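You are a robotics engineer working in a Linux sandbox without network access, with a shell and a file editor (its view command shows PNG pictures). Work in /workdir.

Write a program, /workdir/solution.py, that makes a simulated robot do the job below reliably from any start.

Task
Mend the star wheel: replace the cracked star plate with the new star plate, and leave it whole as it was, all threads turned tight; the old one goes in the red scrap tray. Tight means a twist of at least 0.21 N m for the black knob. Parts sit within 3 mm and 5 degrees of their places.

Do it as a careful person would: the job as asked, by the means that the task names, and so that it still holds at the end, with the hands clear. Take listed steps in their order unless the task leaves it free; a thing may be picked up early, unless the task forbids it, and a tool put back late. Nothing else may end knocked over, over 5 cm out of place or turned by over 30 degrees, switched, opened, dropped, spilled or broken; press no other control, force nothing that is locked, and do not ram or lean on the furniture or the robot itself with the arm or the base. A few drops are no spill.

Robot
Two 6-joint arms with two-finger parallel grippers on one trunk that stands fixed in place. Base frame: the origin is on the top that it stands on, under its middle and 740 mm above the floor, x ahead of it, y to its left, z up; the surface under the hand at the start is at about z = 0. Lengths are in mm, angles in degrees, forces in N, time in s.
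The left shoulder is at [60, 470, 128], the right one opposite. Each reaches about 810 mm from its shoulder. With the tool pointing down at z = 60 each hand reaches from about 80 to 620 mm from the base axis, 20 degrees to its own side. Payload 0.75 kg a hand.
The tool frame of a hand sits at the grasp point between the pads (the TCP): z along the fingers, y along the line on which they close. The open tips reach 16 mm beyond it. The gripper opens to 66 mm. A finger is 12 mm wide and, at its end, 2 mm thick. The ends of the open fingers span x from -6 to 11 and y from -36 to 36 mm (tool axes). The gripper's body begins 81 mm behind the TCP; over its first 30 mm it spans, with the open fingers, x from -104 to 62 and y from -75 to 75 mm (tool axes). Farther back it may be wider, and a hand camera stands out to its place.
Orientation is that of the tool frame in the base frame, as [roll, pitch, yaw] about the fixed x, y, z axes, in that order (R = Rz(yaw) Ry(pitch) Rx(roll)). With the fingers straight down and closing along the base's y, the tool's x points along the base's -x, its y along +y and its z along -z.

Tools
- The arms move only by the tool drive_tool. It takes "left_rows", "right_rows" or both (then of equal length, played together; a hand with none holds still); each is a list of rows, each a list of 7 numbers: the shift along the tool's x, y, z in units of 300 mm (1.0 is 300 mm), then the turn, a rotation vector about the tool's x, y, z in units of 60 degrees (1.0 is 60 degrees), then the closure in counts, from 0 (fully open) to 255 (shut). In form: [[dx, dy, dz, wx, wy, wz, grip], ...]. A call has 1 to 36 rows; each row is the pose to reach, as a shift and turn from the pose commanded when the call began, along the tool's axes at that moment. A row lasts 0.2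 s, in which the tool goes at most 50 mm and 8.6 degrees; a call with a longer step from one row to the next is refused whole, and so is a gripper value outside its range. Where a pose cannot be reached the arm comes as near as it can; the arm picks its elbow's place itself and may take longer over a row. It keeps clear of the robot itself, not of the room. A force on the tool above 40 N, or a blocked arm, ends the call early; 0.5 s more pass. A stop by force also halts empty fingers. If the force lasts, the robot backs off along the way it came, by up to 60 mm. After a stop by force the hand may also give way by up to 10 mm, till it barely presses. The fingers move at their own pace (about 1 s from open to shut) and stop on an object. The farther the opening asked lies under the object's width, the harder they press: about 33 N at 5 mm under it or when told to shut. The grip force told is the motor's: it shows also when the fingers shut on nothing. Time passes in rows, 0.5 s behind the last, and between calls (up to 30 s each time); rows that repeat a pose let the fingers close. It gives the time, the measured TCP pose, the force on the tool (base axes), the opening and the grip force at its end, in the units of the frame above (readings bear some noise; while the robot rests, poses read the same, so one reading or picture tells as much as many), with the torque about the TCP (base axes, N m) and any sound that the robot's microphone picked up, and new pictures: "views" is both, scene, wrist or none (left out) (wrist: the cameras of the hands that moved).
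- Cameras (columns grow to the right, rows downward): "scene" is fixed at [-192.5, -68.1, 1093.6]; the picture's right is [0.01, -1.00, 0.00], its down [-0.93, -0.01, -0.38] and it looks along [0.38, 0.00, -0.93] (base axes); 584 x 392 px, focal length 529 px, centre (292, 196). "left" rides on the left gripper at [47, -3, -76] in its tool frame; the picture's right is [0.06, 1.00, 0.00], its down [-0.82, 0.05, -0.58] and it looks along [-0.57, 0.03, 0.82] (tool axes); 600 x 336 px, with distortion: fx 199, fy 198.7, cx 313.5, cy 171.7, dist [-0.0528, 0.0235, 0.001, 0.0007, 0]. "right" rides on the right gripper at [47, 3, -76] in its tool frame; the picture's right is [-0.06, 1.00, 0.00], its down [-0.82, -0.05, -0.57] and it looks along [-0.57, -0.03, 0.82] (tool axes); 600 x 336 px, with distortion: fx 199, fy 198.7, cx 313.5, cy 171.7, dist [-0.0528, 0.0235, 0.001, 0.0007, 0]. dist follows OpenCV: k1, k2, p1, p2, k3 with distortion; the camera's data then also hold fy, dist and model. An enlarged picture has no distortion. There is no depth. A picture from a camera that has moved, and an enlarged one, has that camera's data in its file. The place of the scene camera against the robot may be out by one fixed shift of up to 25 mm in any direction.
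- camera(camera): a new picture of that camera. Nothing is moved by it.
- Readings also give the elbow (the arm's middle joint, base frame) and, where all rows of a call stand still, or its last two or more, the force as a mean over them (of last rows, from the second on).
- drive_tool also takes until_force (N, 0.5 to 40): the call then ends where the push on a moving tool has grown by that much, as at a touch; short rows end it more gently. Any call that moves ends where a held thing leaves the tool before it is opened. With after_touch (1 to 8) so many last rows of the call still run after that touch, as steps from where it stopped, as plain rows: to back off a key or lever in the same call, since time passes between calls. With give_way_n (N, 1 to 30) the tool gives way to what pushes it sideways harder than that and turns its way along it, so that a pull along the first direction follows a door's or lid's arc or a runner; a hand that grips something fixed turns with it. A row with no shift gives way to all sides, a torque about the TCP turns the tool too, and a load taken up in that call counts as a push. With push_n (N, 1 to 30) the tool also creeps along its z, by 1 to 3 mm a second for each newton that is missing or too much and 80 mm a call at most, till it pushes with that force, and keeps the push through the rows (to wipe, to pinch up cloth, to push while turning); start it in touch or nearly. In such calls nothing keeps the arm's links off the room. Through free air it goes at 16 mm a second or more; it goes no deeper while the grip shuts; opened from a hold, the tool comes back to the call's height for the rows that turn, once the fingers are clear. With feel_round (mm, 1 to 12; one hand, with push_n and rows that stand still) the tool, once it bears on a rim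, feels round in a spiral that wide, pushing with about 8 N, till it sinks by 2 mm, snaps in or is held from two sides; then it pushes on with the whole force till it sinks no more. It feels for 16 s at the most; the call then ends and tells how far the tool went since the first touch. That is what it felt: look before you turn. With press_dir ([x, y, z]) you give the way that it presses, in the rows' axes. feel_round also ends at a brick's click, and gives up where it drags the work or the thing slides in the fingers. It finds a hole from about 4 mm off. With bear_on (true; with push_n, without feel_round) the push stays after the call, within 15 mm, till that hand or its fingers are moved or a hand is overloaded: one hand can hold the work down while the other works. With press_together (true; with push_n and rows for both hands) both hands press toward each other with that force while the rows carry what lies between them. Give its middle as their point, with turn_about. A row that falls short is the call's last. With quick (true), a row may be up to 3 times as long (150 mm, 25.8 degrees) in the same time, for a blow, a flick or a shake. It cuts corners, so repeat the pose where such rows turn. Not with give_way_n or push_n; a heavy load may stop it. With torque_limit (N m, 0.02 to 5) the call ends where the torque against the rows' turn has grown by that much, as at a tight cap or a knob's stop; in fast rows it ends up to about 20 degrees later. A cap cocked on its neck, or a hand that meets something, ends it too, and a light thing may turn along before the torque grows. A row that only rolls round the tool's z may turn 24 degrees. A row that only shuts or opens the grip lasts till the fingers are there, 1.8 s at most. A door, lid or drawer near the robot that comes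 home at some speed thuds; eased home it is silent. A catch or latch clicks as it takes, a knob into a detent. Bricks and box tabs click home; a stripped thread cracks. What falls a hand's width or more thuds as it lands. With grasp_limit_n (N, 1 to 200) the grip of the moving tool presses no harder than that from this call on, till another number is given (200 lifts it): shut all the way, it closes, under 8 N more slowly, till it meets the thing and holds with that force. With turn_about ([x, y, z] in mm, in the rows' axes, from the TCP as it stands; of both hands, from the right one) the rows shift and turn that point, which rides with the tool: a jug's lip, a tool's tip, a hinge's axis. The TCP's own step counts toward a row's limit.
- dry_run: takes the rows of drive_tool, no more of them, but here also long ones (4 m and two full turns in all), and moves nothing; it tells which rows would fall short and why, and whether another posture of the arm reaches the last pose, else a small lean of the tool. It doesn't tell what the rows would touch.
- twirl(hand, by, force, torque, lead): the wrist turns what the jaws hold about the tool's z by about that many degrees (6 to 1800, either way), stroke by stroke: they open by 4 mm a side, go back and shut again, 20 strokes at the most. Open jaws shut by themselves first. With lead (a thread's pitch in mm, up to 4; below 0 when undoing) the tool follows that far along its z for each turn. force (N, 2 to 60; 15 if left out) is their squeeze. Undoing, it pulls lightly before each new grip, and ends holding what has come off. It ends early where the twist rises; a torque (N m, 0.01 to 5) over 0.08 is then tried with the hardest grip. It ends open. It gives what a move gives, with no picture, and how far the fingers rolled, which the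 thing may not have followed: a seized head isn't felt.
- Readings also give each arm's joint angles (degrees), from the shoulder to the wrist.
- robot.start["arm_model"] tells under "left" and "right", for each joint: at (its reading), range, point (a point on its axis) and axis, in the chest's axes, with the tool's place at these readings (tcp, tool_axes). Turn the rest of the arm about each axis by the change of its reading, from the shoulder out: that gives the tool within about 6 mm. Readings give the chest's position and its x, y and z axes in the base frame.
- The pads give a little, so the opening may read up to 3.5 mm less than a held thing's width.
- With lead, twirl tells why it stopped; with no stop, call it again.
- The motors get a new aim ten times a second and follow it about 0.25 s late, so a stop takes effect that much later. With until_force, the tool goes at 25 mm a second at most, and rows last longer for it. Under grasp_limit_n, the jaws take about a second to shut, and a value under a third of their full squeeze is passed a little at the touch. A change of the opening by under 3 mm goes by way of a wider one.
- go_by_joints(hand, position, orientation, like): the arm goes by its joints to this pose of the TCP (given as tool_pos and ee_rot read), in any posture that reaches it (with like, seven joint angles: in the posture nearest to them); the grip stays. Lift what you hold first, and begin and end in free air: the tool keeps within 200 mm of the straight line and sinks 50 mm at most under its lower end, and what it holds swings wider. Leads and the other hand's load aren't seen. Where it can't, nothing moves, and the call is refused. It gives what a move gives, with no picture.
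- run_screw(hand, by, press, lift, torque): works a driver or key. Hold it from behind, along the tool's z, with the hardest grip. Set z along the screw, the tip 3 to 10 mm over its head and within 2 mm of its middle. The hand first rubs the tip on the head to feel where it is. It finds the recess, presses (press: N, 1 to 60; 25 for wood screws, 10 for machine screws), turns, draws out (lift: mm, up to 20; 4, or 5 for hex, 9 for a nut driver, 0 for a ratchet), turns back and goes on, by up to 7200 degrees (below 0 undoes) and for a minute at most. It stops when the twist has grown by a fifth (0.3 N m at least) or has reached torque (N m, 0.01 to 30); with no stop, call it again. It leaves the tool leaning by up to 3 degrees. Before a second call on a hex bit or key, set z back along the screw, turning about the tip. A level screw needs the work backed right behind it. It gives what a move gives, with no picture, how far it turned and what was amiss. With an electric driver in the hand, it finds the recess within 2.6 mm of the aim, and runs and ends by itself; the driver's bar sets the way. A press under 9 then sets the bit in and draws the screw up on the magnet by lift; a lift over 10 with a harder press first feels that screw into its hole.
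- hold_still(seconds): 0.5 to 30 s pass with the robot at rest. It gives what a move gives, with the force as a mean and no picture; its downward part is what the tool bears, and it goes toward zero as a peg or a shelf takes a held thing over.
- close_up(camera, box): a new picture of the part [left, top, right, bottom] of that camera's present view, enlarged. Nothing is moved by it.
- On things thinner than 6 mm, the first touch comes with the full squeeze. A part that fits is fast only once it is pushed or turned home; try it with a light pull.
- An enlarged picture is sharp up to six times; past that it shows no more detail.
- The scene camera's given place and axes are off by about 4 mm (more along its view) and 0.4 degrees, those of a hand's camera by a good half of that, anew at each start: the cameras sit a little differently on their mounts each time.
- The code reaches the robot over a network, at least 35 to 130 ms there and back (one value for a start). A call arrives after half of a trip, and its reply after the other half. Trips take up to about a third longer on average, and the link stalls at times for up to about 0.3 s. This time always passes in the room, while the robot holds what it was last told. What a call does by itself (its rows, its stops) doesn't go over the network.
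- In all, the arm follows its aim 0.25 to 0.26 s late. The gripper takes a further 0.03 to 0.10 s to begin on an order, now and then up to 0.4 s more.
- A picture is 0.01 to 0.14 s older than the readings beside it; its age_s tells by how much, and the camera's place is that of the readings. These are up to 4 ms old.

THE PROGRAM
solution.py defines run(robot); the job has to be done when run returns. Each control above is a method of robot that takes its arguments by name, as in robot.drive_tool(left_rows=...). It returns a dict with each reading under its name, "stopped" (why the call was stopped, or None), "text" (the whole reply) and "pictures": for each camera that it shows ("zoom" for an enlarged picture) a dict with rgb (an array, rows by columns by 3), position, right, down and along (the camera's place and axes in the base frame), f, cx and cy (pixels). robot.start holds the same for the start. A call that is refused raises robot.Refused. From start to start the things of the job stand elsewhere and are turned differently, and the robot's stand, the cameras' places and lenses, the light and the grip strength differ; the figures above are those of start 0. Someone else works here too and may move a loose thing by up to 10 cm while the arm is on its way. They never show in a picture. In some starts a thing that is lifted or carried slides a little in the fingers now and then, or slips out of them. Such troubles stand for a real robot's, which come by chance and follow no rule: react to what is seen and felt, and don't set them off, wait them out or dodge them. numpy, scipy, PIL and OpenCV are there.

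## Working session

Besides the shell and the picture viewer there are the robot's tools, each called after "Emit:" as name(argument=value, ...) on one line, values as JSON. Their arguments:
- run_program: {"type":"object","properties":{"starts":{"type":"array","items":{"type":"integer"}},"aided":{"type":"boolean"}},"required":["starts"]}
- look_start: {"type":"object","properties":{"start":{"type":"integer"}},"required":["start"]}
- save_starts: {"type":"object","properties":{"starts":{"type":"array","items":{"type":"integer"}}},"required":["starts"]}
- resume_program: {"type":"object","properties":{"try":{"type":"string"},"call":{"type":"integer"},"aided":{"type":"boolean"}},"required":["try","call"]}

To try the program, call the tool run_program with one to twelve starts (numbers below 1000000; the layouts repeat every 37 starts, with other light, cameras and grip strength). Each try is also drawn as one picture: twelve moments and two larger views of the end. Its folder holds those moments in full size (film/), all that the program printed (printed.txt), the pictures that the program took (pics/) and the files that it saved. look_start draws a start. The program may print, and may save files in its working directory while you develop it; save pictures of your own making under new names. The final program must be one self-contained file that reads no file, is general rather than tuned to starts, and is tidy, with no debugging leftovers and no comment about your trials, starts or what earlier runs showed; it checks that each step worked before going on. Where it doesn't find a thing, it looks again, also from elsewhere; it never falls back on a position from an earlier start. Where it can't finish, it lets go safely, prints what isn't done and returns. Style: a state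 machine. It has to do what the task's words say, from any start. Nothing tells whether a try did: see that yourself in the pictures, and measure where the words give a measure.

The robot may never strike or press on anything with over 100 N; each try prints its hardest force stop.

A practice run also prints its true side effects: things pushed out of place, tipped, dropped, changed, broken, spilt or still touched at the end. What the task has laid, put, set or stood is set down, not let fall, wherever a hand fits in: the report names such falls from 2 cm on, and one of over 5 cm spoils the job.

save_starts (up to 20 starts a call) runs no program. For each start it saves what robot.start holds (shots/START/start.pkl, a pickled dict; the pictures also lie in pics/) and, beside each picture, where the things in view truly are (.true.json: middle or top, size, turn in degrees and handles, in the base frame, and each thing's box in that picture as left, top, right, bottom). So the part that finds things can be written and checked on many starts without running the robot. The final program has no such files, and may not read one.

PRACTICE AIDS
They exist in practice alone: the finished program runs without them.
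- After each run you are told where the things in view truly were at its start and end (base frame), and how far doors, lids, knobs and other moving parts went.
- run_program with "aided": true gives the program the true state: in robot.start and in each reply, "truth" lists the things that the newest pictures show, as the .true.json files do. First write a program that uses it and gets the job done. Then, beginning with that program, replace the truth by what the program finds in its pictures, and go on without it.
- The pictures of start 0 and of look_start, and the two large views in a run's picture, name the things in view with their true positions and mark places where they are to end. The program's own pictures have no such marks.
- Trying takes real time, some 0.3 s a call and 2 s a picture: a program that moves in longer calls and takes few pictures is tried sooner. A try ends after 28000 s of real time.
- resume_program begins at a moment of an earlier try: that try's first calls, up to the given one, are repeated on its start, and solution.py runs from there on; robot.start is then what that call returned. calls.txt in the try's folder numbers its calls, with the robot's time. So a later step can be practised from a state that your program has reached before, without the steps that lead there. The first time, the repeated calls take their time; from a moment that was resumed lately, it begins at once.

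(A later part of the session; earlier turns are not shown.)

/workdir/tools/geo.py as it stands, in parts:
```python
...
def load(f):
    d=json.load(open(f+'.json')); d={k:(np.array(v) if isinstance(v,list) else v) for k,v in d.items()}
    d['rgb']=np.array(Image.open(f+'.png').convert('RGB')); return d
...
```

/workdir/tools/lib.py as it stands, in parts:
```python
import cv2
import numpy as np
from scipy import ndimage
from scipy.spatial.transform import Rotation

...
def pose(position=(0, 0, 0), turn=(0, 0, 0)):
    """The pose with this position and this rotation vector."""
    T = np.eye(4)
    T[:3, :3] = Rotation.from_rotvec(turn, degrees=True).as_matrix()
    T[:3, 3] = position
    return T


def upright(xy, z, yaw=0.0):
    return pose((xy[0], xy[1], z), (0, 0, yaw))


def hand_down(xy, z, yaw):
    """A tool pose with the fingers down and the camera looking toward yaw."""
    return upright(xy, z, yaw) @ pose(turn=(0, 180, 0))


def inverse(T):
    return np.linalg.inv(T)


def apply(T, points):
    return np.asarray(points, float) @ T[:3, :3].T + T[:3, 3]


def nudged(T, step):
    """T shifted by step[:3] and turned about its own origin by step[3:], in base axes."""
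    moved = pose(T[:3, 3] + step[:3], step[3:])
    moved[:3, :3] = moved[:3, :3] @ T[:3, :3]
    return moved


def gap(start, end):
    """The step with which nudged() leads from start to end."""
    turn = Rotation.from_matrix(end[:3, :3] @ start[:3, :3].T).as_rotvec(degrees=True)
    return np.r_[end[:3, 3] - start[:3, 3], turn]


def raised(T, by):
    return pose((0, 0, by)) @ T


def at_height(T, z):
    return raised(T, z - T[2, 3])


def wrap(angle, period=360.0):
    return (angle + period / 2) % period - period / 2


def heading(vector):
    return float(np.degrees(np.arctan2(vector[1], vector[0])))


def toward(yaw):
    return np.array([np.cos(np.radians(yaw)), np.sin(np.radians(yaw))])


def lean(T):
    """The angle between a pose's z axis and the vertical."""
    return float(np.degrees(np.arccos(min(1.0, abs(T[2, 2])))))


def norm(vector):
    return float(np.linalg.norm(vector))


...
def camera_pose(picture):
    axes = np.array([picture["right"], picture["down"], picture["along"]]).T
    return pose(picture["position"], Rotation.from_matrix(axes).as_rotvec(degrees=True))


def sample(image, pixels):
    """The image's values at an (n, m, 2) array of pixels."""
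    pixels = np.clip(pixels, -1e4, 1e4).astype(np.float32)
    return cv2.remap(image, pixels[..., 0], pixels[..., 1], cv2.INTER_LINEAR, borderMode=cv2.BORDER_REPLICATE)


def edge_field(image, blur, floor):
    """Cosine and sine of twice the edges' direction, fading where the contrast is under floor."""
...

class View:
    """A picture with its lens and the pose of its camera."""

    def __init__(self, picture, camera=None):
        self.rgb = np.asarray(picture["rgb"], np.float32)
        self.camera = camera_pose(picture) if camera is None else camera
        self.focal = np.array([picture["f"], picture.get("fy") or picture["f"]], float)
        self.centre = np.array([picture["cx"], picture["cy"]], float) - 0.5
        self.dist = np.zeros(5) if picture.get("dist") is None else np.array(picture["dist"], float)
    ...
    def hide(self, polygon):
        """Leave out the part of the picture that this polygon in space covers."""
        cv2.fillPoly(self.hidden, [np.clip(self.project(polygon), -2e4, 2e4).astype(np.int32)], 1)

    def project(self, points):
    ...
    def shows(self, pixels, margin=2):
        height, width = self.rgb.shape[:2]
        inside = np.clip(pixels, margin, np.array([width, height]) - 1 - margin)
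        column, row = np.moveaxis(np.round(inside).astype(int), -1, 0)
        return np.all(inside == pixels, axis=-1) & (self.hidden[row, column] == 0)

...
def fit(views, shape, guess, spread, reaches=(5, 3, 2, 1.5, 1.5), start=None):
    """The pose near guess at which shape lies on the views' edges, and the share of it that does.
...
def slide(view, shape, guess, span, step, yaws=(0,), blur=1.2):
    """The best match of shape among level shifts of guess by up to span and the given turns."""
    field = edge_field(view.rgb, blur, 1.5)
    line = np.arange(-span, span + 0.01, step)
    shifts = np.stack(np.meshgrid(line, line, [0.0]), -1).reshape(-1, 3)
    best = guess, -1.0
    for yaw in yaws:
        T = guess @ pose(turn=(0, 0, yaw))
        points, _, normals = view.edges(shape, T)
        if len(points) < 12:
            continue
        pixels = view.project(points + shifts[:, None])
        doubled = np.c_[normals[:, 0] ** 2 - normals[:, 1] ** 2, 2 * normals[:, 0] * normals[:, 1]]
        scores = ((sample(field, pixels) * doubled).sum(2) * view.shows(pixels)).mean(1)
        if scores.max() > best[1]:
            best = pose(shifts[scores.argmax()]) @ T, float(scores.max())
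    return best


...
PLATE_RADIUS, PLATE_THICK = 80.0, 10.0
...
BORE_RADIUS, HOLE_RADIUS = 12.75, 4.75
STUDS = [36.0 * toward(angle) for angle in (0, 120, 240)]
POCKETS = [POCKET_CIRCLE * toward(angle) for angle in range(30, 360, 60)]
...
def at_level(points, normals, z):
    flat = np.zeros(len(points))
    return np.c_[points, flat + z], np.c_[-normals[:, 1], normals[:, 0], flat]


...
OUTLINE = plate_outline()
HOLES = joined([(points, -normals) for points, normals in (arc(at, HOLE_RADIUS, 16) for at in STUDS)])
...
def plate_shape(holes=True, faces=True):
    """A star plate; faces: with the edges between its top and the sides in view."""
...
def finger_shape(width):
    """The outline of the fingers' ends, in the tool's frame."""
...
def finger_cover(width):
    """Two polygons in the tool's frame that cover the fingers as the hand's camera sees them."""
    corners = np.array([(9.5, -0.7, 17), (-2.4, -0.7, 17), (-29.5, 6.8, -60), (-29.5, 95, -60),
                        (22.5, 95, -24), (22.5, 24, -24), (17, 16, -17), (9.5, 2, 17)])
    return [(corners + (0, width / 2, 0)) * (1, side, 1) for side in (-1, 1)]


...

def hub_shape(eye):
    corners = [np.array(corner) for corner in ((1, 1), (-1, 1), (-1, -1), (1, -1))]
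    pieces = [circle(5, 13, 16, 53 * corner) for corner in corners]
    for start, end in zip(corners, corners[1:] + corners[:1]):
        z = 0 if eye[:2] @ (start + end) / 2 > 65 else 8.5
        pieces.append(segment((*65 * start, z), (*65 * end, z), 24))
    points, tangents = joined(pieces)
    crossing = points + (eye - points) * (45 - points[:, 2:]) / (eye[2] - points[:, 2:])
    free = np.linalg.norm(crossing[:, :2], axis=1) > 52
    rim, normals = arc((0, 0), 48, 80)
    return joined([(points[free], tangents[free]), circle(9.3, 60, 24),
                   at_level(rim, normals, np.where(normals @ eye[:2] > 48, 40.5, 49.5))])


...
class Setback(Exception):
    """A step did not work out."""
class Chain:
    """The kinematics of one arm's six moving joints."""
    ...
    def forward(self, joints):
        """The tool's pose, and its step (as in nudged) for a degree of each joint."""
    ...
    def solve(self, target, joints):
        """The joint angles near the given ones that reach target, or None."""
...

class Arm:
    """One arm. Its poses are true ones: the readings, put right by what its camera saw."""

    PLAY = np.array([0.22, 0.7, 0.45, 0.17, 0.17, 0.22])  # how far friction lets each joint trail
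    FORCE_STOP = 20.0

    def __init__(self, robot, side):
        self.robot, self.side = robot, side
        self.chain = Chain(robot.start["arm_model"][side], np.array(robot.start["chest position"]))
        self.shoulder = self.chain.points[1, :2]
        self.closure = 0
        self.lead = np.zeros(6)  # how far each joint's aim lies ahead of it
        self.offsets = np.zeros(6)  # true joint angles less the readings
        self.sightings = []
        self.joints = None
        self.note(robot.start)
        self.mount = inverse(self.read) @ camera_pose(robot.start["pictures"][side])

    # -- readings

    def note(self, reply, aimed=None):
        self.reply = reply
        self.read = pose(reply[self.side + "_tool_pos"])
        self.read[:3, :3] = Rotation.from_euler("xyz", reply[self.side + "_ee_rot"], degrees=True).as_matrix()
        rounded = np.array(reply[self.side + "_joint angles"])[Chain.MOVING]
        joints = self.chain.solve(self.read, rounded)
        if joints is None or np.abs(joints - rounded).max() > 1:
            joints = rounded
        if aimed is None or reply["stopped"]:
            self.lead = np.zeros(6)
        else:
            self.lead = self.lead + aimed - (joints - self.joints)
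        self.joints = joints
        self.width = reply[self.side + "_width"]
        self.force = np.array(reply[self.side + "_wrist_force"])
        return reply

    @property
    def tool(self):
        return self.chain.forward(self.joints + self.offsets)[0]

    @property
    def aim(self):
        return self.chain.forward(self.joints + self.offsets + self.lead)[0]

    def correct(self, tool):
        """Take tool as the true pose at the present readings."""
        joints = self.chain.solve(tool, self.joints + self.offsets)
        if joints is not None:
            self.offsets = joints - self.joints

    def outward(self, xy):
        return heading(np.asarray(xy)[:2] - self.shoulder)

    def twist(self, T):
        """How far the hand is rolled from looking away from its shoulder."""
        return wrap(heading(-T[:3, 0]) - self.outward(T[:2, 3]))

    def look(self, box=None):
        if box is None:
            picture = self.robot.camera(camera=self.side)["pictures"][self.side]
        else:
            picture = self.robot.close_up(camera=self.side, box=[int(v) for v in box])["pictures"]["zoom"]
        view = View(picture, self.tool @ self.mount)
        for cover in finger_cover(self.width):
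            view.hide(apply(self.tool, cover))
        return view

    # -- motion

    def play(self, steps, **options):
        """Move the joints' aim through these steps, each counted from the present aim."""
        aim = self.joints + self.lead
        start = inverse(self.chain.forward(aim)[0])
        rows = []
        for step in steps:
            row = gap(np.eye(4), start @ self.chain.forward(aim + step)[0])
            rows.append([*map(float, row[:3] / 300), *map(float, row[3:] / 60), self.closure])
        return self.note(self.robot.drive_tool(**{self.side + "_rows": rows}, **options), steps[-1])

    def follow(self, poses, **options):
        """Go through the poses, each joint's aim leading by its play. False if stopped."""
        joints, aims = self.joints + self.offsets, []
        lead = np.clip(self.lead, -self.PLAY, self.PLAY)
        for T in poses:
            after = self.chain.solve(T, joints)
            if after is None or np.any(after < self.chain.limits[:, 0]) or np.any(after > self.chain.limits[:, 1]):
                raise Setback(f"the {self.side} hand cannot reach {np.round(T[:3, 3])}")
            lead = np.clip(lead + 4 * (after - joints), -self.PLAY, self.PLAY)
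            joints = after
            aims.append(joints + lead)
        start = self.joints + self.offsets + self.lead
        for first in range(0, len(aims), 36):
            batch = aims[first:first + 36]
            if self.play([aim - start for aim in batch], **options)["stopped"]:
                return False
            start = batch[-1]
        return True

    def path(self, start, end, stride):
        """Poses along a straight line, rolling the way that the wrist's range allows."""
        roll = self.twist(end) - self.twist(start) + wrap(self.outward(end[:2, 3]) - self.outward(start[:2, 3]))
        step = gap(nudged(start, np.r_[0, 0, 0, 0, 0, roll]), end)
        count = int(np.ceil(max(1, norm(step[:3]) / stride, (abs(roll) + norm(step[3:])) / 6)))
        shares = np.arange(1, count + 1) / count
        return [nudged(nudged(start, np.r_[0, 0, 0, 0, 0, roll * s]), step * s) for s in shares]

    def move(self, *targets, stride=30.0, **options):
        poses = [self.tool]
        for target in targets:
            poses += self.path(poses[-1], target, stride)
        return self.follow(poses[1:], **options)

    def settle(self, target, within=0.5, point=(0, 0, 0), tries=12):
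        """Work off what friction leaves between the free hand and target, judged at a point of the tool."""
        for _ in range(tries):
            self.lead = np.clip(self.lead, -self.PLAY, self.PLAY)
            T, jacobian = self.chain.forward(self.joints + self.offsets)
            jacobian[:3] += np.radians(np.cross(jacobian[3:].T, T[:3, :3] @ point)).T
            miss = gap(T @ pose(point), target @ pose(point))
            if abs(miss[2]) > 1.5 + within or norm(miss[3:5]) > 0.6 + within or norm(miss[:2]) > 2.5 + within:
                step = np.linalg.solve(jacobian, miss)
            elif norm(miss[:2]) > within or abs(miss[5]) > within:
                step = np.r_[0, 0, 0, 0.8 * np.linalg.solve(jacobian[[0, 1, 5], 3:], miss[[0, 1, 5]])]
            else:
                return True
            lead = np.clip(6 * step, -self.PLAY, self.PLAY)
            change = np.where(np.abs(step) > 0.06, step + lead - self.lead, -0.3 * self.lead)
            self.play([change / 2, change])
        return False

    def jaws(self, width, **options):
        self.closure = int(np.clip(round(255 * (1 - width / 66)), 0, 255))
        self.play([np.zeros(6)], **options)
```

View /tmp/a.png

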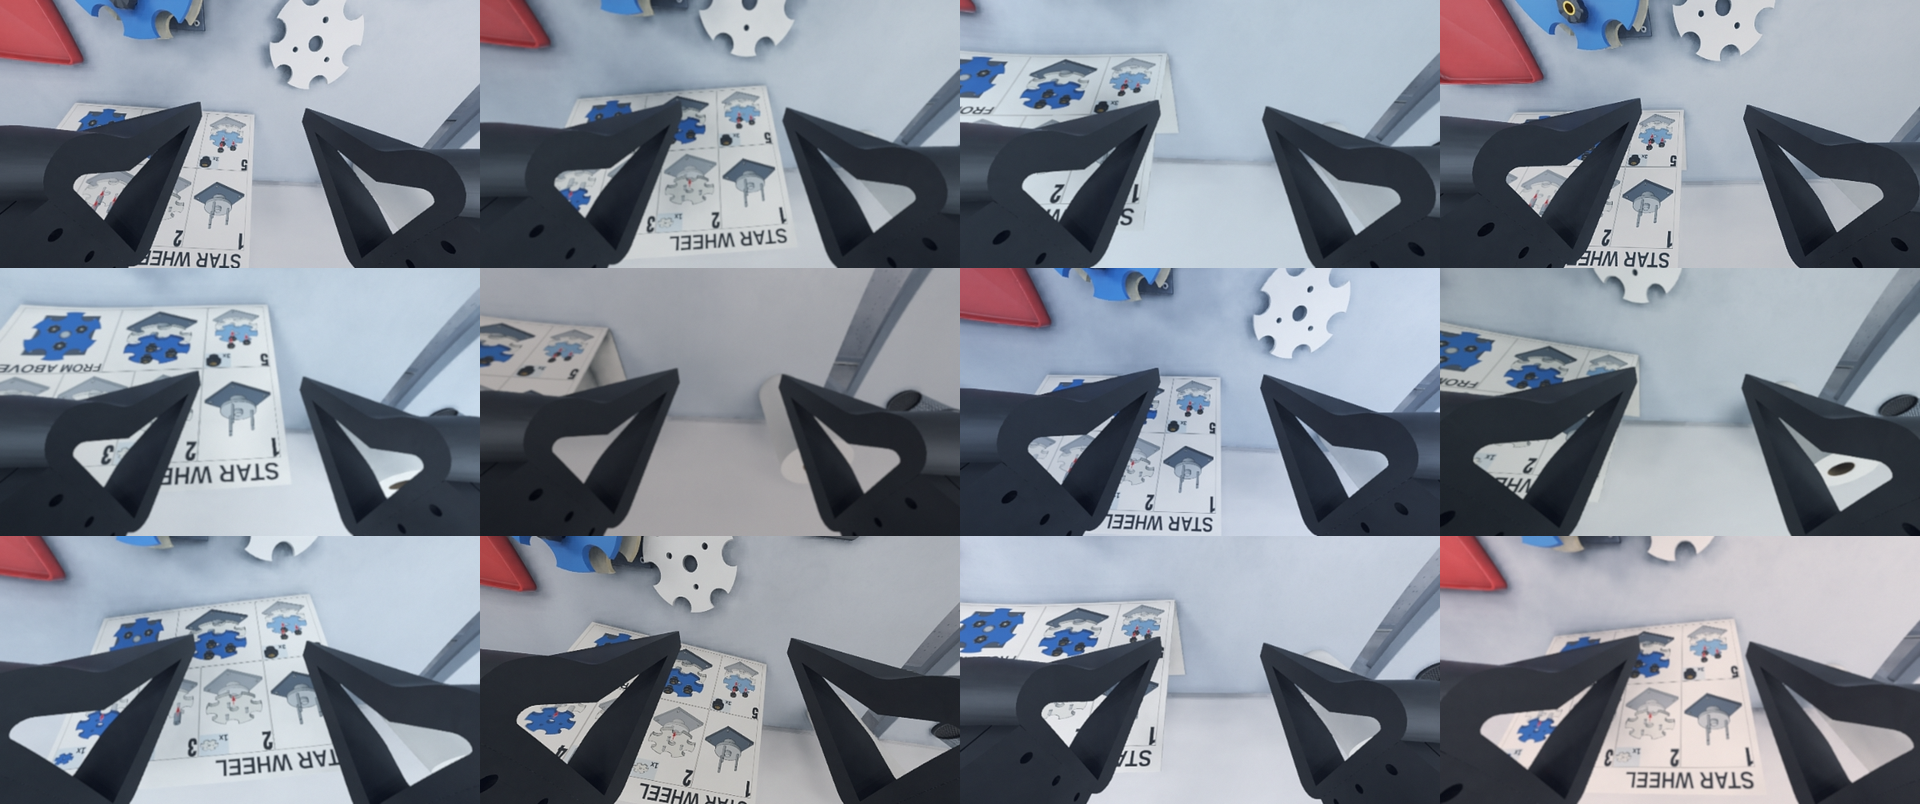

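```bash
cd /workdir; grep -n -B9 -A2 '!!' runs/012_start5/out.txt | cut -c1-220; sed -n 4,16p runs/012_start5/out.txt | cut -c1-160;  python3 -c "
import pickle
for i in range(24):
    s=pickle.load(open(f'shots/{i}/start.pkl','rb')); print(i,[round(v) for v in s['left_tool_pos']],round(s['left_ee_rot'][2]),[round(v) for v in s['right_tool_pos']],round(s['right_ee_rot'][2]),end=' | ')
print(s['arm_model']['left'])
"; sed -n 1,50p runs/013_start5/out.txt | cut -c1-130
```

```text
   41 87.3 [208.45  52.85 125.91] 155 w 25.8 g 33.5 F [-0.9  1.4 -2.1] [-0.11, -0.04, 0.0] | None | []
   46 95.6 [329.57 469.62  27.94] 0 w 25.7 g 32.7 F [ 0.3 -0.3 -4.1] [-0.02, -0.08, 0.02] | None | []
     z 22.83934484052662 22.5 [ 0.4 -1.8  3. ]
     z 19.83934484052662 19.0 [ 1.  -0.4  2.4]
     z 16.83934484052662 16.6 [ 0.1 -0.8  8.7]
     z 13.839344840526621 16.4 [-4.9 -1.9 19.6]
     z 10.839344840526621 16.2 [-9.6 -1.2 35.5]
locate 0.89 0.96 [-0.48 -0.1   0.3  -0.2  -0.05  0.08] -> [156.45  81.05 172.31]
   99 189.3 [156.42  80.29 141.14] 155 w 27.8 g 32.8 F [-0.5  1.6 -3.2] [-0.11, -0.05, 0.01] | None | []
   104 197.5 [330.26 520.15  40.21] -11 w 27.8 g 32.6 F [ 0.  -0.4 -3.6] [-0.01, -0.1, 0.03] | None | []
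     z 35.84874971230164 34.9 [1.1 0.1 1.9]
     z 32.84874971230164 33.9 [ 0.9 -0.4  1.2]
     z 29.84874971230164 28.9 [1.8 0.5 2.3]
0 [291, 202, 274] 180 [301, -470, 325] -180 | 1 [306, 178, 274] 180 [283, -58, 272] -180 | 2 [338, 245, 274] 180 [284, -51, 272] -180 | 3 [312, 167, 273] 180 [284, -53, 272] -180 | 4 [296, 192, 273] 180 [284, -52, 272] -180 | 5 [309, 171, 273] 180 [284, -55, 272] -180 | 6 [289, 204, 274] 180 [286, -40, 272] -180 | 7 [323, 266, 273] 180 [301, -470, 325] 180 | 8 [303, 182, 273] 180 [280, -72, 295] -180 | 9 [288, 206, 324] 180 [281, -68, 273] -180 | 10 [324, 485, 300] -180 [300, -471, 325] 180 | 11 [304, 180, 273] 180 [286, -38, 273] -180 | 12 [332, 254, 274] 180 [286, -41, 272] -180 | 13 [298, 191, 274] 180 [284, -52, 272] -180 | 14 [291, 202, 274] 180 [276, -85, 273] -180 | 15 [302, 362, 308] 180 [300, -470, 325] 180 | 16 [339, 243, 274] 180 [285, -48, 272] -180 | 17 [306, 177, 273] 180 [285, -48, 272] -180 | 18 [318, 272, 274] 180 [283, -59, 272] -180 | 19 [280, 344, 274] 180 [301, -470, 325] -180 | 20 [361, 430, 326] -180 [300, -470, 325] -180 | 21 [302, 340, 274] 180 [301, -470, 325] -180 | 22 [361, 274, 274] 180 [301, -470, 325] -180 | 23 [333, 252, 274] 180 [286, -40, 272] -180 | {'at': [38.57, -0.74, 0.0, 82.13, 0.08, 99.4, 38.38], 'range': [[-175.0, 175.0], [-104.0, 70.0], [0.0, 0.0], [2.0, 178.0], [-175.0, 175.0], [-105.0, 126.0], [-175.0, 175.0]], 'point': [[60.0, 470.0, -48.0], [60.0, 470.0, 0.0], [60.0, 470.0, 0.0], [103.5, 435.3, 300.8], [258.1, 312.0, 330.7], [335.4, 250.4, 345.7], [334.2, 251.1, 240.9]], 'axis': [[0.0, 0.0, -1.0], [0.6235, 0.7819, 0.0], [0.0, 0.0, 0.0], [0.6235, 0.7819, 0.0], [-0.7731, 0.6164, -0.1496], [0.6236, 0.7817, -0.0013], [0.0116, -0.0076, 0.9999]], 'slides': [False, False, False, False, False, False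, False], 'tcp': [333.2, 251.9, 145.9], 'tool_axes': [[-0.9999, 0.0027, 0.0108], [0.0027, 1.0, 0.0075], [-0.0108, 0.0076, -0.9999]]}
['stopped', 'text', 'clock', 'chest position', 'chest axes', 'stops so far', 'taken', 'truth', 'pictures', 'arm_model'] 1
locate 0.74 0.81 [-0.54  0.54 -0.27 -0.19 -0.1  -0.01] -> [150.63  87.2  149.48]
find 0.88 0.95 [-0.    0.01 -0.31 -0.2  -0.19 -0.25]
find 0.86 0.98 [-0.6   0.63  0.02  0.03  0.06 -0.01]
   14 504.1 [139.59 271.72  36.29] 2.8 w 38.6 F [ 0.6 -0.5  3.8] 0.0
held 0.98 [-61.86   0.1   13.12] [-0.19  0.12  0.19  0.03 -0.04 -0.  ]
held 0.98 [-61.8    0.16  13.44] [ 0.06  0.06  0.32 -0.07  0.24 -0.01]
True 1
    z 108 [ -0.35   0.36 104.32   0.3   -0.13   0.01] [0.7 0.5 0.7]
    z 104 [  0.57   0.71 101.97   0.1   -0.02   0.03] [-0.3 -2.5 -0.4]
    z 100.0 [-0.21  0.43 96.03  0.17  0.24  0.06] [ 0.1 -1.3  1.3]
    z 87.5 [-0.13  0.21 84.54  0.25 -0.1  -0.15] [ 0.4 -0.2  0.9]
    z 75.0 [-0.02 -0.12 71.73  0.4   0.2   0.12] [-1.  -0.7  0.1]
    z 62.5 [ 0.56  0.19 59.67  0.43 -0.07  0.  ] [ 1.5 -0.7  0.9]
    z 50.0 [-0.09 -0.32 49.68  0.28  0.15  0.07] [0.3 0.1 8.6]
    z 50.0 [-0.09 -0.32 49.58  0.28  0.15  0.07] [ 1.5 -3.   2. ]
    z 48.0 [-0.08 -0.29 50.   -0.19 -0.04  0.09] [ 0.6 -2.   1.4]
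   30 521.6 [144.01 102.65  62.88] 16.9 w 51.7 F [ 1.5 -3.2  0.4] 0.02
find 0.77 0.93 [ 0.22 -0.65 -0.32 -0.1  -0.14  0.04]
find 0.78 0.77 [ 1.56  0.4  -0.3   0.23 -0.42  0.  ]
   39 534.4 [265.05 480.04  20.3 ] -2.6 w 17.8 F [ 1.2 -0.2  4.2] 0.03
held 0.89 [ 3.16  0.14 21.92] [-0.15 -0.12  1.29 -0.04  1.36 -0.  ]
held 0.97 [ 3.14  0.11 21.94] [-0.02 -0.03  0.02  0.08 -0.   -0.  ]
locate 0.75 0.85 [ 0.17  0.97 -0.19  0.12  0.09 -0.13] -> [212.48  48.   143.61]
True 2
    z 108 [  0.48   0.87 105.15   0.07   0.07  -0.23] [-1.   2.5  0.2]
    z 104 [  0.37   0.61 103.47   0.16   0.11  -0.22] [-0.9  1.5  0.8]
    z 100.0 [ 0.35  0.23 99.05 -0.11 -0.02 -0.18] [ 0.5 -1.1  2.9]
    z 90.0 [ 0.12  0.07 88.09 -0.1  -0.03 -0.1 ] [ 1.1 -0.5  2.2]
    z 80.0 [-0.32 -0.09 79.12 -0.09 -0.05 -0.04] [ 1.4 -1.3  2.3]
    z 70.0 [-0.54  0.15 69.25 -0.09 -0.07 -0.07] [ 0.1 -0.5  3.1]
    z 60.0 [ 0.5   0.35 58.6  -0.12 -0.    0.1 ] [-0.3 -0.8  3.1]
    z 60.0 [ 0.55  0.5  58.43  0.29  0.07  0.08] [-1.5  6.5 -1.4]
    z 58.0 [ 0.3  -0.12 58.31 -0.03  0.04 -0.11] [ 1.6 -3.6  6.7]
find 0.81 0.79 [ 0.83  0.49 -0.67  0.13 -0.28 -0.  ]
   72 574.2 [263.39 529.98  21.41] -16.8 w 17.5 F [3.9 0.7 0.2] 0.05
held 0.92 [ 2.74  0.21 22.92] [ 0.27 -0.29  0.83 -0.23  1.33  0.  ]
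held 0.95 [ 2.74  0.16 22.86] [-0.   -0.05 -0.06  0.13 -0.06 -0.  ]
locate 0.74 0.86 [0.04 0.07 0.38 0.04 0.13 0.02] -> [157.33  78.55 145.07]
True 11
    z 108 [ -0.27  -0.05 107.69   0.08  -0.03   0.03] [-0.1 -1.6  3.1]
    z 104 [ -0.25  -0.41 103.91   0.18  -0.     0.05] [ 0.9 -0.6  1.9]
    z 100.0 [  0.    -0.33 100.01   0.08  -0.04   0.09] [ 0.6 -0.3  1.8]
    z 90.0 [-0.04 -0.03 89.96  0.06  0.03  0.06] [ 0.3 -0.9  2.5]
    z 80.0 [-0.04 -0.   80.39  0.06  0.    0.03] [ 0.5 -0.9  2.2]
    z 70.0 [ 0.15  0.06 70.34  0.16  0.01  0.1 ] [-1.  -0.6  2.6]
    z 60.0 [ 0.05  0.12 59.69  0.27  0.    0.17] [-1.2  1.   2.9]
    z 60.0 [ 0.18 -0.01 59.08  0.17 -0.03  0.18] [ 0.8 -5.   0.4]
    z 58.0 [ 0.27  0.03 58.49  0.04  0.04  0.08] [ 0.9 -3.8  3.9]
find 0.78 0.74 [ 0.7  -0.49  0.23  0.03 -0.28 -0.  ]
```

```bash
cd /workdir; grep -n '' runs/012_start5/out.txt | sed -n '28,48p;88,120p' | cut -c1-150
```

```text
28:     z 16.489826387658923 22.5 [-7.  -2.1 24.4]
29:locate 0.53 0.67 [-0.08 -1.09  1.11  0.5   0.15  0.08] -> [143.73 105.1  161.37]
30:locate 0.46 0.62 [ 0.22  0.4  -0.42 -0.07 -0.07  0.03] -> [145.15 102.12 134.44]
31:   183 323.1 [144.88 101.77 108.69] 17 w 39.5 g 32.7 F [ 0.3 -0.3  4.5] [0.04, 0.04, 0.01] | None | []
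32:   184 324.5 [144.74 102.69 119.53] 17 w 38.9 g 32.8 F [ 0.6 -1.  -4.8] [-0.02, -0.06, 0.05] | None | []
33:   held 0.56 [-0.57  0.9   9.79  0.9  -0.3  -0.39] [-0.04  0.03 -0.5   0.17 -0.1   0.1 ]
34:   186 326.1 [144.63 103.36 130.13] 17 w 38.5 g 33.1 F [ 0.  -0.6 -5.3] [-0.03, 0.01, -0.01] | None | []
35:   held 0.55 [-0.64  1.79 19.41  1.84  0.22 -0.22] [-0.08  0.13 -1.25  0.94  0.28  0.16]
36:   188 327.6 [144.44 103.75 141.31] 17 w 38.5 g 32.8 F [-0.1 -1.  -5.2] [-0.05, -0.05, 0.0] | None | []
37:   held 0.55 [-0.91  2.2  30.24  2.19  0.46 -0.29] [-0.06  0.17 -1.49  1.22  0.44  0.17]
38:   193 333.6 [237.78 380.41  29.09] -3 w 38.7 g 33.0 F [ 0.9 -1.4 -5. ] [0.12, 0.17, -0.01] | None | []
39:     z 26.0 25.5 [-0.1 -0.4  1.1]
40:     z 23.0 21.6 [0.  0.3 2.8]
41:     z 20.0 20.0 [0.6 0.1 2.5]
42:     z 17.0 17.7 [-1.   2.7 12.6]
43:     z 14.0 17.1 [-4.   2.9 24.1]
44:     z 11.0 17.3 [-2.3  0.6  6.8]
45:locate 0.77 0.84 [ 0.17 -0.25 -0.25 -0.19  0.18 -0.13] -> [206.33  49.86 159.83]
46:   212 353.0 [211.2   50.68  84.48] 0 w 17.4 g 33.1 F [-0.2  0.1  5.8] [0.09, -0.01, 0.0] | None | ['stops so far: 1, the hardest at 40 N']
47:   213 356.0 [209.37  50.47 150.33] 0 w 17.4 g 33.2 F [ 0.2 -0.1 -4. ] [-0.13, 0.03, -0.01] | None | ['stops so far: 1, the hardest at 40 N']
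48:   217 362.9 [260.63 480.47  37.23] -3 w 17.4 g 33.2 F [ 1.5  0.2 -2.4] [0.0, 0.13, 0.06] | None | ['stops so far: 1, the hardest at 40 N']
88:   held 0.51 [-0.58 -0.64 40.88 -0.85  0.15  0.08] [-0.16 -0.2  -0.27 -0.39 -0.13  0.05]
89:   307 466.6 [143.96  -3.22 122.67] -20 w 37.7 g 32.9 F [ 0.8  4.5 -5.9] [0.05, 0.04, 0.06] | None | ['stops so far: 1, the hardest at 40 N']
90:   held 0.56 [-0.94 -0.79 53.29 -0.69  0.35  0.15] [-0.23 -0.13 -0.33 -0.23  0.06  0.12]
91:   309 468.3 [143.84  -4.32 136.  ] -20 w 37.6 g 32.9 F [ 0.6  1.9 -4.5] [0.08, 0.05, -0.02] | None | ['stops so far: 1, the hardest at 40 N']
92:   held 0.54 [-1.   -2.05 66.22 -1.1   0.42  0.07] [-0.13 -0.2  -0.4  -0.33  0.03  0.02]
93:   311 469.8 [143.62  -3.94 147.58] -20 w 37.6 g 32.8 F [-0.4  0.7 -5.3] [0.08, 0.05, -0.01] | None | ['stops so far: 1, the hardest at 40 N']
94:   held 0.54 [-1.33 -1.56 77.89 -0.92  0.56  0.18] [-0.15 -0.17 -0.41 -0.24  0.21  0.04]
95:   315 474.8 [ 173.76 -292.49   34.73] 3 w 37.9 g 32.7 F [ 0.  -0.2  0.5] [-0.18, 0.14, 0.0] | None | ['stops so far: 1, the hardest at 40 N']
96:     z 30.0 27.5 [-0.7 -1.2  0.4]
97:     z 27.0 26.5 [0.7 0.7 1.6]
98:     z 24.0 22.7 [-0.4  1.5  7.6]
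99:     z 21.0 22.2 [-5.8 -8.8 24.2]
100:     z 18.0 22.2 [ 0.1 -2.3  7.7]
```

```bash
cd /workdir; mkdir -p src; cp dev/a_geom.py src/1_geom.py; cp dev/c_view.py src/2_view.py; cp dev/d_shapes.py src/3_shapes.py; cp dev/b_arm.py src/5_arm.py
python3 - <<'EOF'
import re
def sub(f,a,b):
    s=open(f).read(); assert a in s,(f,a); open(f,'w').write(s.replace(a,b))
f='src/1_geom.py'
sub(f,'''import cv2
import numpy as np
from scipy import ndimage
''','''"""Mend the star wheel: take it apart, scrap the cracked plate, and build it up again on the new one.

The class Job at the end is the state machine. Each of its states is a method that returns the next.
"""

import copy
from dataclasses import dataclass
from typing import Callable

import cv2
import numpy as np
from scipy import ndimage, optimize
''')
sub(f,'''def wrap(angle''','''def turned(T, yaw):
    return T @ pose(turn=(0, 0, yaw))


def wrap(angle''')
f='src/2_view.py'
sub(f,'''class View:''','''def doubled(normals):
    """What edge_field gives at clear edges with these normals."""
    return np.c_[normals[:, 0] ** 2 - normals[:, 1] ** 2, 2 * normals[:, 0] * normals[:, 1]]


class View:''')
sub(f,'''        doubled = np.c_[normals[:, 0] ** 2 - normals[:, 1] ** 2, 2 * normals[:, 0] * normals[:, 1]]
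        scores = ((sample(field, pixels) * doubled)''','''        scores = ((sample(field, pixels) * doubled(normals))''')
sub(f,"T = guess @ pose(turn=(0, 0, yaw))","T = turned(guess, yaw)")
s=open(f).read().rstrip()+'''


def seek(view, shape, guess, span, spread):
    """Slide shape to its best match within span of guess, then fit it. Gives what fit gives."""
    enlarged = norm(guess[:3, 3] - view.camera[:3, 3]) / view.focal[0] < 0.3
    start, _ = slide(view, shape, guess, span, 0.5 if enlarged else 1.0, blur=2.0 if enlarged else 1.2)
    return fit([view], shape, guess, spread, start=start)


'''
open(f,'w').write(s)
f='src/3_shapes.py'
sub(f,'''STUDS = [''','''STUD_TOP = 110.4
STUDS = [''')
sub(f,'''def hub_shape(eye):''','''def holes_shape(eye):
    return at_level(*HOLES, PLATE_THICK)


def hub_shape(eye):''')
f='src/5_arm.py'
s=open(f).read()
s=s[:s.index('class Arm:')]+'''class Arm:
    """One arm. Its poses are true ones: the readings, put right by what its camera saw."""

    PLAY = np.array([0.22, 0.7, 0.45, 0.17, 0.17, 0.22])  # how far friction lets each joint trail
    TRAVEL = 165.0  # at this height the hand and its load pass over the wheel

    def __init__(self, robot, side):
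        self.robot, self.side = robot, side
        self.chain = Chain(robot.start["arm_model"][side], np.array(robot.start["chest position"]))
        self.shoulder = self.chain.points[1, :2]
        self.lens = robot.start["pictures"][side]
        self.closure = 0
        self.lead = np.zeros(6)  # how far each joint's aim lies ahead of it
        self.offsets = np.zeros(6)  # true joint angles less the readings
        self.joints = None
        self.note(robot.start)
        self.mount = inverse(self.read) @ camera_pose(self.lens)

    # -- readings

    def note(self, reply, aimed=None):
        self.read = pose(reply[self.side + "_tool_pos"])
        self.read[:3, :3] = Rotation.from_euler("xyz", reply[self.side + "_ee_rot"], degrees=True).as_matrix()
        rounded = np.array(reply[self.side + "_joint angles"])[Chain.MOVING]
        joints = self.chain.solve(self.read, rounded)
        if joints is None or np.abs(joints - rounded).max() > 1:
            joints = rounded
        if aimed is None or reply["stopped"]:
            self.lead = np.zeros(6)
        else:
            self.lead = self.lead + aimed - (joints - self.joints)
        self.joints = joints
        self.width = reply[self.side + "_width"]
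        self.push = reply[self.side + "_wrist_force"][2]
        self.torque = reply[self.side + "_wrist_torque"][2]
        return reply.get("stopped")

    @property
    def tool(self):
        return self.chain.forward(self.joints + self.offsets)[0]

    @property
    def holding(self):
        return self.closure == 255 and self.width > 5

    def correct(self, tool):
        """Take tool as the true pose at the present readings."""
        joints = self.chain.solve(tool, self.joints + self.offsets)
        if joints is not None:
            self.offsets = joints - self.joints

    def outward(self, xy):
        return heading(np.asarray(xy)[:2] - self.shoulder)

    def twist(self, T):
        """How far the hand is rolled from looking away from its shoulder."""
        return wrap(heading(-T[:3, 0]) - self.outward(T[:2, 3]))

    @staticmethod
    def reach(z):
        """How far from the shoulder the hand can point down at the height z."""
        return np.sqrt(590 ** 2 - (z + 72) ** 2)

    def vantage(self, xy, z, short=30.0, twist=0.0):
        """A pose within reach from which the camera looks at xy."""
        yaw = self.outward(xy) + twist
        out = np.asarray(xy)[:2] - short * toward(yaw) - self.shoulder
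        return hand_down(self.shoulder + toward(heading(out)) * np.clip(norm(out), 190, self.reach(z)), z, yaw)

    # -- the camera

    def look(self, at=None, across=None):
        """A picture; with at and across, an enlarged one of so many millimetres around that point."""
        view = View(self.lens, self.tool @ self.mount)
        if across is None:
            picture = self.robot.camera(camera=self.side)["pictures"][self.side]
        else:
            whole = np.array(view.rgb.shape[1::-1])
            half = whole * np.clip(across * view.focal[1] / norm(at - view.camera[:3, 3]) / whole[1], 0.2, 0.9) / 2
            middle = np.clip(view.project(at), half, whole - half)
            box = [int(value) for value in (*(middle - half), *(middle + half))]
            picture = self.robot.close_up(camera=self.side, box=box)["pictures"]["zoom"]
        view = View(picture, view.camera)
        for cover in finger_cover(self.width):
            view.hide(apply(self.tool, cover))
        return view

    def calibrate(self):
        """Find the camera's true place on the hand from how it sees the open fingers."""
        view, shape = self.look(self.tool[:3, 3], 75), finger_shape(self.width)
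        view.camera, view.hidden[:] = self.mount, 0
        start, _ = slide(view, shape, np.eye(4), 10, 0.5, blur=2.5)
        fingers, share = fit([view], shape, np.eye(4), (4, 4, 4, 0.1, 0.1, 0.25), (10, 7, 5, 3, 2, 1.5, 1.5), start)
        if share > 0.8:
            self.mount = inverse(fingers) @ self.mount
        return share > 0.8

    # -- motion

    def drive(self, rows, aimed, **options):
        rows = [[*map(float, row[:3] / 300), *map(float, row[3:] / 60), self.closure] for row in rows]
        return self.note(self.robot.drive_tool(**{self.side + "_rows": rows}, **options), aimed)

    def play(self, steps, **options):
        """Move the joints' aim through these steps, each counted from the present aim."""
        aim = self.joints + self.lead
        start = inverse(self.chain.forward(aim)[0])
        rows = [gap(np.eye(4), start @ self.chain.forward(aim + step)[0]) for step in steps]
        stopped = self.drive(rows, steps[-1], **options)
        if stopped:
            raise Setback(stopped)

    def follow(self, poses, **options):
        """Go through the poses, each joint's aim leading by its play."""
        joints, aims = self.joints + self.offsets, []
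        lead = np.clip(self.lead, -self.PLAY, self.PLAY)
        for T in poses:
            after = self.chain.solve(T, joints)
            if after is None or np.any(after < self.chain.limits[:, 0]) or np.any(after > self.chain.limits[:, 1]):
                raise Setback(f"the {self.side} hand cannot reach {np.round(T[:3, 3])}")
            lead = np.clip(lead + 4 * (after - joints), -self.PLAY, self.PLAY)
            joints = after
            aims.append(joints + lead)
        start = self.joints + self.offsets + self.lead
        for first in range(0, len(aims), 36):
            batch = aims[first:first + 36]
            self.play([aim - start for aim in batch], **options)
            start = batch[-1]

    def path(self, start, end, stride):
        """Poses along a straight line, rolling the way that the wrist's range allows."""
        roll = self.twist(end) - self.twist(start) + wrap(self.outward(end[:2, 3]) - self.outward(start[:2, 3]))
        step = gap(nudged(start, np.r_[0, 0, 0, 0, 0, roll]), end)
        count = int(np.ceil(max(1, norm(step[:3]) / stride, (abs(roll) + norm(step[3:])) / 6)))
        shares = np.arange(1, count + 1) / count
        return [nudged(nudged(start, np.r_[0, 0, 0, 0, 0, roll * s]), step * s) for s in shares]

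    def move(self, *targets, stride=30.0, **options):
        poses = [self.tool]
        for target in targets:
            poses += self.path(poses[-1], target, stride)
        self.follow(poses[1:], **options)

    def travel(self, target):
        """Go to target by way of a height that is clear of the work."""
        over = [at_height(T, self.TRAVEL) for T in (self.tool, target) if T[2, 3] < self.TRAVEL - 5]
        self.move(*over, target)

    def park(self):
        self.travel(hand_down(self.shoulder + (220, 0), 250, 0))

    def settle(self, target, within=0.5, point=(0, 0, 0), tries=10):
        """Work off what friction leaves between the free hand and target, judged at a point of the tool."""
        for _ in range(tries):
            self.lead = np.clip(self.lead, -self.PLAY, self.PLAY)
            T, jacobian = self.chain.forward(self.joints + self.offsets)
            jacobian[:3] += np.radians(np.cross(jacobian[3:].T, T[:3, :3] @ point)).T
            miss = gap(T @ pose(point), target @ pose(point))
            if abs(miss[2]) > 1.5 + within or norm(miss[3:5]) > 0.6 + within or norm(miss[:2]) > 2.5 + within:
                step = np.linalg.solve(jacobian, miss)
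            elif norm(miss[:2]) > within or abs(miss[5]) > within:
                step = np.r_[0, 0, 0, 0.8 * np.linalg.solve(jacobian[[0, 1, 5], 3:], miss[[0, 1, 5]])]
            else:
                return
            lead = np.clip(6 * step, -self.PLAY, self.PLAY)
            change = np.where(np.abs(step) > 0.06, step + lead - self.lead, -0.3 * self.lead)
            self.play([change / 2, change])
            within += 0.04

    def rise(self, by):
        """The joints' step that lifts the hand by so much."""
        return np.linalg.solve(self.chain.forward(self.joints + self.offsets)[1], [0, 0, by, 0, 0, 0])

    def relax(self):
        """Stop pressing or pulling: aim at where the hand is."""
        self.play([-self.lead / 2, -self.lead])

    def touch_down(self, target, above=5.0):
        """Come down in short steps from just above target till the load bears on something."""
        self.move(raised(target, above), stride=4, until_force=15)
        free = self.push
        for height in np.arange(above - 2, -12, -2):
            self.move(raised(target, height))
            if self.push > free + 5 or self.tool[2, 3] > target[2, 3] + height + 4:
                return
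        raise Setback("nothing bears the part")

    def comes_free(self):
        """Pull lightly, and tell whether what the hand holds comes along."""
        start = self.tool[2, 3]
        for _ in range(5):
            self.play([self.rise(3)])
            if self.tool[2, 3] > start + 2:
                return True
            if self.push < -15:
                break
        self.relax()
        return False

    def roll(self, by, step=22.0, sink=0.0, **options):
        """Roll the hand clockwise as seen from above. Tells whether the torque stopped it."""
        count = int(np.ceil(abs(by) / step))
        whole = np.array([0, 0, sink, 0, 0, by])
        jacobian, axes = self.chain.forward(self.joints)[1], self.read[:3, :3]
        aimed = self.rise(-sink) + np.r_[0, 0, 0, 0, 0, by * np.sign(jacobian[3:, 5] @ axes[:, 2])]
        stopped = self.drive([whole * k / count for k in range(1, count + 1)], aimed, **options)
        if stopped and "torque" not in stopped:
            raise Setback(stopped)
        return bool(stopped)

    def jaws(self, width):
        closure = int(np.clip(round(255 * (1 - width / 66)), 0, 255))
        if closure != self.closure:
            self.closure = closure
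            self.play([np.zeros(6)])


'''
open(f,'w').write(s)
EOF
cat > src/4_table.py <<'EOF'
# ---------------------------------------------------------------------------
# The table, seen as a plan
# ---------------------------------------------------------------------------

CELL = 2.0
PLAN = np.stack(np.meshgrid(np.arange(-100, 560, CELL), np.arange(-760, 760, CELL)), -1)
TRAY_HALF, TRAY_RIM, TRAY_FLOOR = 105.0, 28.0, 4.0


def is_blue(rgb):
    return (rgb[..., 2] > 1.9 * rgb[..., 0]) & (rgb[..., 2] > 1.15 * rgb[..., 1]) & (rgb[..., 2] > 60)


def is_red(rgb):
    return (rgb[..., 0] > 1.5 * rgb[..., 1]) & (rgb[..., 0] > 1.35 * rgb[..., 2]) & (rgb[..., 0] > 50)


def distance_from(xy):
    return np.linalg.norm(PLAN - np.asarray(xy)[:2], axis=-1)


def room_in(mask):
    """How far each cell lies from the nearest one outside mask."""
    return CELL * ndimage.distance_transform_edt(mask)


def peak(scores):
    return PLAN.reshape(-1, 2)[scores.argmax()], float(scores.max())


def plan(view, z):
    """The view as a plan of the level z, and the cells that it shows."""
    pixels = view.project(np.dstack([PLAN, np.full(PLAN.shape[:2], z)]))
    steep = distance_from(view.camera[:3, 3]) < 1.5 * (view.camera[2, 3] - z)
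    return sample(view.rgb, pixels), ndimage.binary_erosion(view.shows(pixels) & steep, iterations=3)


def correlate(layer, stamp):
    return cv2.filter2D(layer.astype(np.float32), -1, stamp.astype(np.float32), borderType=cv2.BORDER_CONSTANT)


def match_plate(view, z, allowed):
    """The best match of a level star plate with its underside at z and its middle in an allowed cell."""
    image, seen = plan(view, z + PLATE_THICK)
    field = edge_field(image, 1.0, 1.0) * seen[..., None]
    half = int(PLATE_RADIUS / CELL) + 1
    matches = []
    for yaw in range(0, 60, 3):
        points, normals = (part @ upright((0, 0), 0, yaw)[:2, :2].T for part in OUTLINE)
        stamp = np.zeros((2 * half + 1, 2 * half + 1, 2))
        np.add.at(stamp, tuple(np.round(points / CELL).astype(int).T[::-1] + half), doubled(normals) / len(points))
        xy, score = peak(allowed * sum(correlate(field[..., k], stamp[..., k]) for k in (0, 1)))
        matches.append((upright(xy, z, yaw), score))
    return max(matches, key=lambda match: match[1])


def fit_blue_plate(view, xy, z):
    """The pose of the blue plate near xy in a view whose own pose may be well out. Gives what fit gives."""
    stencil = copy.copy(view)
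    stencil.rgb = np.dstack([is_blue(view.rgb) * np.float32(100)] * 3)
    shape, spread, fits = plate_shape(holes=False, faces=False), (20, 20, 20, 6, 6, 10), []
    for level in z + np.arange(-24, 25, 8):
        T, _ = match_plate(stencil, level, distance_from(xy) < 100)
        T, _ = fit([stencil], shape, T, spread, (10, 10, 8, 6, 4, 3, 2))
        fits.append(fit([view], shape, T, spread, (2, 1.5, 1.5)))
    return max(fits, key=lambda found: found[1])


def match_tray(views):
    """The pose of the square that fits the red in the views best, and the share of it that is seen red."""
    evidence = np.zeros(PLAN.shape[:2])
    for view in views:
        image, seen = plan(view, TRAY_RIM)
        evidence += seen * np.where(is_red(image), 1, -1)
    line = np.arange(-150, 151, CELL)
    cells, matches = np.stack(np.meshgrid(line, line), -1), []
    for yaw in range(-45, 45, 3):
        stamp = np.abs(cells @ upright((0, 0), 0, yaw)[:2, :2]).max(2) <= TRAY_HALF
        xy, score = peak(correlate(np.sign(evidence), stamp / stamp.sum()))
        matches.append((upright(xy, TRAY_FLOOR, yaw), score))
    return max(matches, key=lambda match: match[1])


class Table:
    """Which parts of the table are bare."""

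    def __init__(self):
        self.seen = np.zeros(PLAN.shape[:2], bool)
        self.bare = np.zeros(PLAN.shape[:2], bool)

    def note(self, views):
        """Put what these views show in the place of what was known."""
        seen, bare = np.zeros_like(self.seen), np.zeros_like(self.bare)
        for view in views:
            image, shown = plan(view, 0)
            if not shown.any():
                continue
            shade = cv2.GaussianBlur(image, (0, 0), 1.0) / np.median(image[shown], axis=0)
            slope = np.hypot(*np.gradient(shade, CELL, axis=(0, 1))).max(2)
            seen |= shown
            bare |= shown & (slope < 0.009) & (shade.min(2) > 0.6)
        self.seen, self.bare = self.seen | seen, np.where(seen, bare, self.bare)

    def clearance(self, T, low_things):
        """How far the gripper's body at pose T stays from everything but the low things (xy, radius)."""
        clear = self.bare | ~self.seen
        for xy, radius in low_things:
            clear = clear | (distance_from(xy) < radius)
        body = apply(T, [(-104, 0, -81), (-60, -75, -81), (-60, 75, -81), (62, -75, -81), (62, 75, -81), (0, 0, 0)])
        return float(sample(room_in(clear).astype(np.float32), (body[None, :, :2] - PLAN[0, 0]) / CELL).min())


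EOF
cat > src/6_job.py <<'EOF'
# ---------------------------------------------------------------------------
# The job
# ---------------------------------------------------------------------------

LOWER_SEAT, SPACER_SEAT, UPPER_SEAT, KNOB_SEAT = 50.0, 60.0, 92.0, 102.0
STAND_TOP = 24.0


class Job:
    def __init__(self, robot):
        self.robot = robot
        self.arms = [Arm(robot, "left"), Arm(robot, "right")]
        self.table = Table()

    def lookouts(self, arm):
        side = np.sign(arm.shoulder[1])
        return [hand_down((x, side * y), 250, side * yaw)
                for x, y, yaw in ((270, 480, 0), (260, 270, 0), (160, 250, 0), (60, 240, 0), (170, 170, -90))]

    def prepare(self):
        for arm in sorted(self.arms, key=lambda arm: abs(arm.tool[1, 3])):
            arm.park()
        for arm in self.arms:
            for yaw in (0, 40, -40):
                arm.move(hand_down(arm.shoulder + (220, 0), 130, yaw))
                if arm.calibrate():
                    break
        return self.find_wheel

    def sight_blue_plate(self, arm):
        for lookout in reversed(self.lookouts(arm)):
            arm.travel(lookout)
            image, seen = plan(arm.look(), KNOB_SEAT)
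            blue = is_blue(image) & seen & (PLAN[..., 0] < 380)
            xy, share = peak(ndimage.gaussian_filter(blue.astype(float), 40 / CELL))
            if share < 0.25:
                continue
            sightings = []
            for twist, z in ((0, 200), (50, 170), (-50, 170)):
                arm.travel(arm.vantage(xy, z, 45, twist))
                plate, share = fit_blue_plate(arm.look(), xy, UPPER_SEAT)
                print(arm.side, xy, share, gap(np.eye(4), plate))
                if share > 0.6 and lean(plate) < 12:
                    xy = plate[:2, 3]
                    sightings.append((arm, arm.joints, plate))
            if len(sightings) > 1:
                return sightings
        raise Setback("the star wheel is not to be seen")

    def find_wheel(self):
        sightings = []
        for arm in self.arms[::-1]:
            sightings += self.sight_blue_plate(arm)
            arm.park()

        def misses(unknown):
            wheel, offsets = upright(unknown[:2], UPPER_SEAT, unknown[2]), unknown[3:].reshape(2, 6)
            terms = [(offsets / (1.5, 1, 1, 3, 3, 3)).ravel()]
            for arm, joints, plate in sightings:
                true = arm.chain.forward(joints + offsets[self.arms.index(arm)])[0]
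                plate = true @ inverse(arm.chain.forward(joints + arm.offsets)[0]) @ plate
                plate = turned(plate, 60 * round((unknown[2] - heading(plate[:3, 0])) / 60))
                terms.append(gap(wheel, plate) / (0.7, 0.7, 0.7, 0.3, 0.3, 0.3))
            return np.concatenate(terms)

        first = sightings[0][2]
        best = optimize.least_squares(misses, np.r_[first[:2, 3], wrap(heading(first[:3, 0]), 60), np.zeros(12)], loss="soft_l1")
        print(best.x, best.fun[12:].reshape(-1, 6))
        self.wheel = upright(best.x[:2], 0, best.x[2])
        for arm, offsets in zip(self.arms, best.x[3:].reshape(2, 6)):
            arm.offsets = offsets
        return self.survey

    def survey(self):
        views = []
        for arm in self.arms[::-1]:
            for lookout in self.lookouts(arm):
                arm.travel(lookout)
                views.append(arm.look())
            arm.park()
        self.table.note(views)
        T, s = match_tray(views); print('tray', gap(np.eye(4), T), s)
        for v in views:
            T, s = match_plate(v, STAND_TOP, distance_from(self.wheel[:3, 3]) > 130); print('new', gap(np.eye(4), T), s)


def run(robot):
    state = Job(robot).prepare
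    while state:
        state = state()
EOF
cat > dev/dbg2.py <<'EOF'


import pickle, traceback
np.set_printoptions(suppress=True,precision=2,linewidth=200)
LOG=[]
_look=Arm.look
def look(self,*a,**k):
    v=_look(self,*a,**k)
    LOG.append(dict(side=self.side,rgb=cv2.imencode('.png',v.rgb.astype(np.uint8))[1],cam=v.camera,focal=v.focal,centre=v.centre,dist=v.dist,read=self.read,tool=self.tool,joints=self.joints,offsets=self.offsets,mount=self.mount,width=self.width,n=self.robot._n,hidden=cv2.imencode('.png',v.hidden)[1]))
    v.k=len(LOG)-1
    return v
Arm.look=look
_note=Arm.note
def note(self,r,aimed=None):
    out=_note(self,r,aimed)
    known=('tool_pos','ee_rot','wrist_force','wrist_torque','width','grasp_force','joint angles','elbow','chest','joints allow','mean force','clock','stops so far','taken')
    extra=[l[:300] for l in r['text'].split('\n') if not any(k in l.split(':')[0] for k in known)]
    print('      .',self.robot._n,r['clock'],self.side[0],self.tool[:3,3],'tw',round(self.twist(self.tool)),'ln',round(lean(self.tool),1),'w',self.width,'F',r[self.side+'_wrist_force'],self.torque)
    if extra and aimed is not None: print('   !!',self.robot._n,r['clock'],self.side,self.tool[:3,3],self.width,extra)
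    return out
Arm.note=note
_seek=seek
def seek(view,shape,guess,span,spread):
    import sys
    T,s=_seek(view,shape,guess,span,spread)
    print('    seek',getattr(view,'k',None),sys._getframe(1).f_code.co_name,shape.__name__,round(s,2),gap(guess,T),'->',T[:3,3],round(lean(T),1))
    return T,s
_run=run
def run(robot):
    import sys
    out=sys.stdout; sys.stdout=open('out.txt','w',buffering=1)
    try: _run(robot)
    except Exception: print(traceback.format_exc()[-1500:]); out.write('EXC\n')
    sys.stdout=out
    pickle.dump((LOG,robot.start.get('arm_model')),open('log.pkl','wb'))
EOF
cat > mk.sh <<'EOF'
#!/bin/bash
# ./mk.sh [extra debug files]  -> solution.py
cd /workdir; cat src/[0-9]_*.py "$@" > solution.py; cat src/[0-9]_*.py > tools/lib.py; python3 -m py_compile solution.py; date
EOF
./mk.sh dev/dbg2.py; cat tools/lib.py | grep -c .; cat dev/common.py | head -3; python3 -m pyflakes --version
```

```text
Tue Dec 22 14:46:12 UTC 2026
656
def calib(a):
    v=a.look((163,90,463,258)); v.camera=a.mount; sh=finger_shape(a.width)
    S,sc=slide(v,sh,np.eye(4),10,.5,blur=2.5)
python3.13: No module named pyflakes
```

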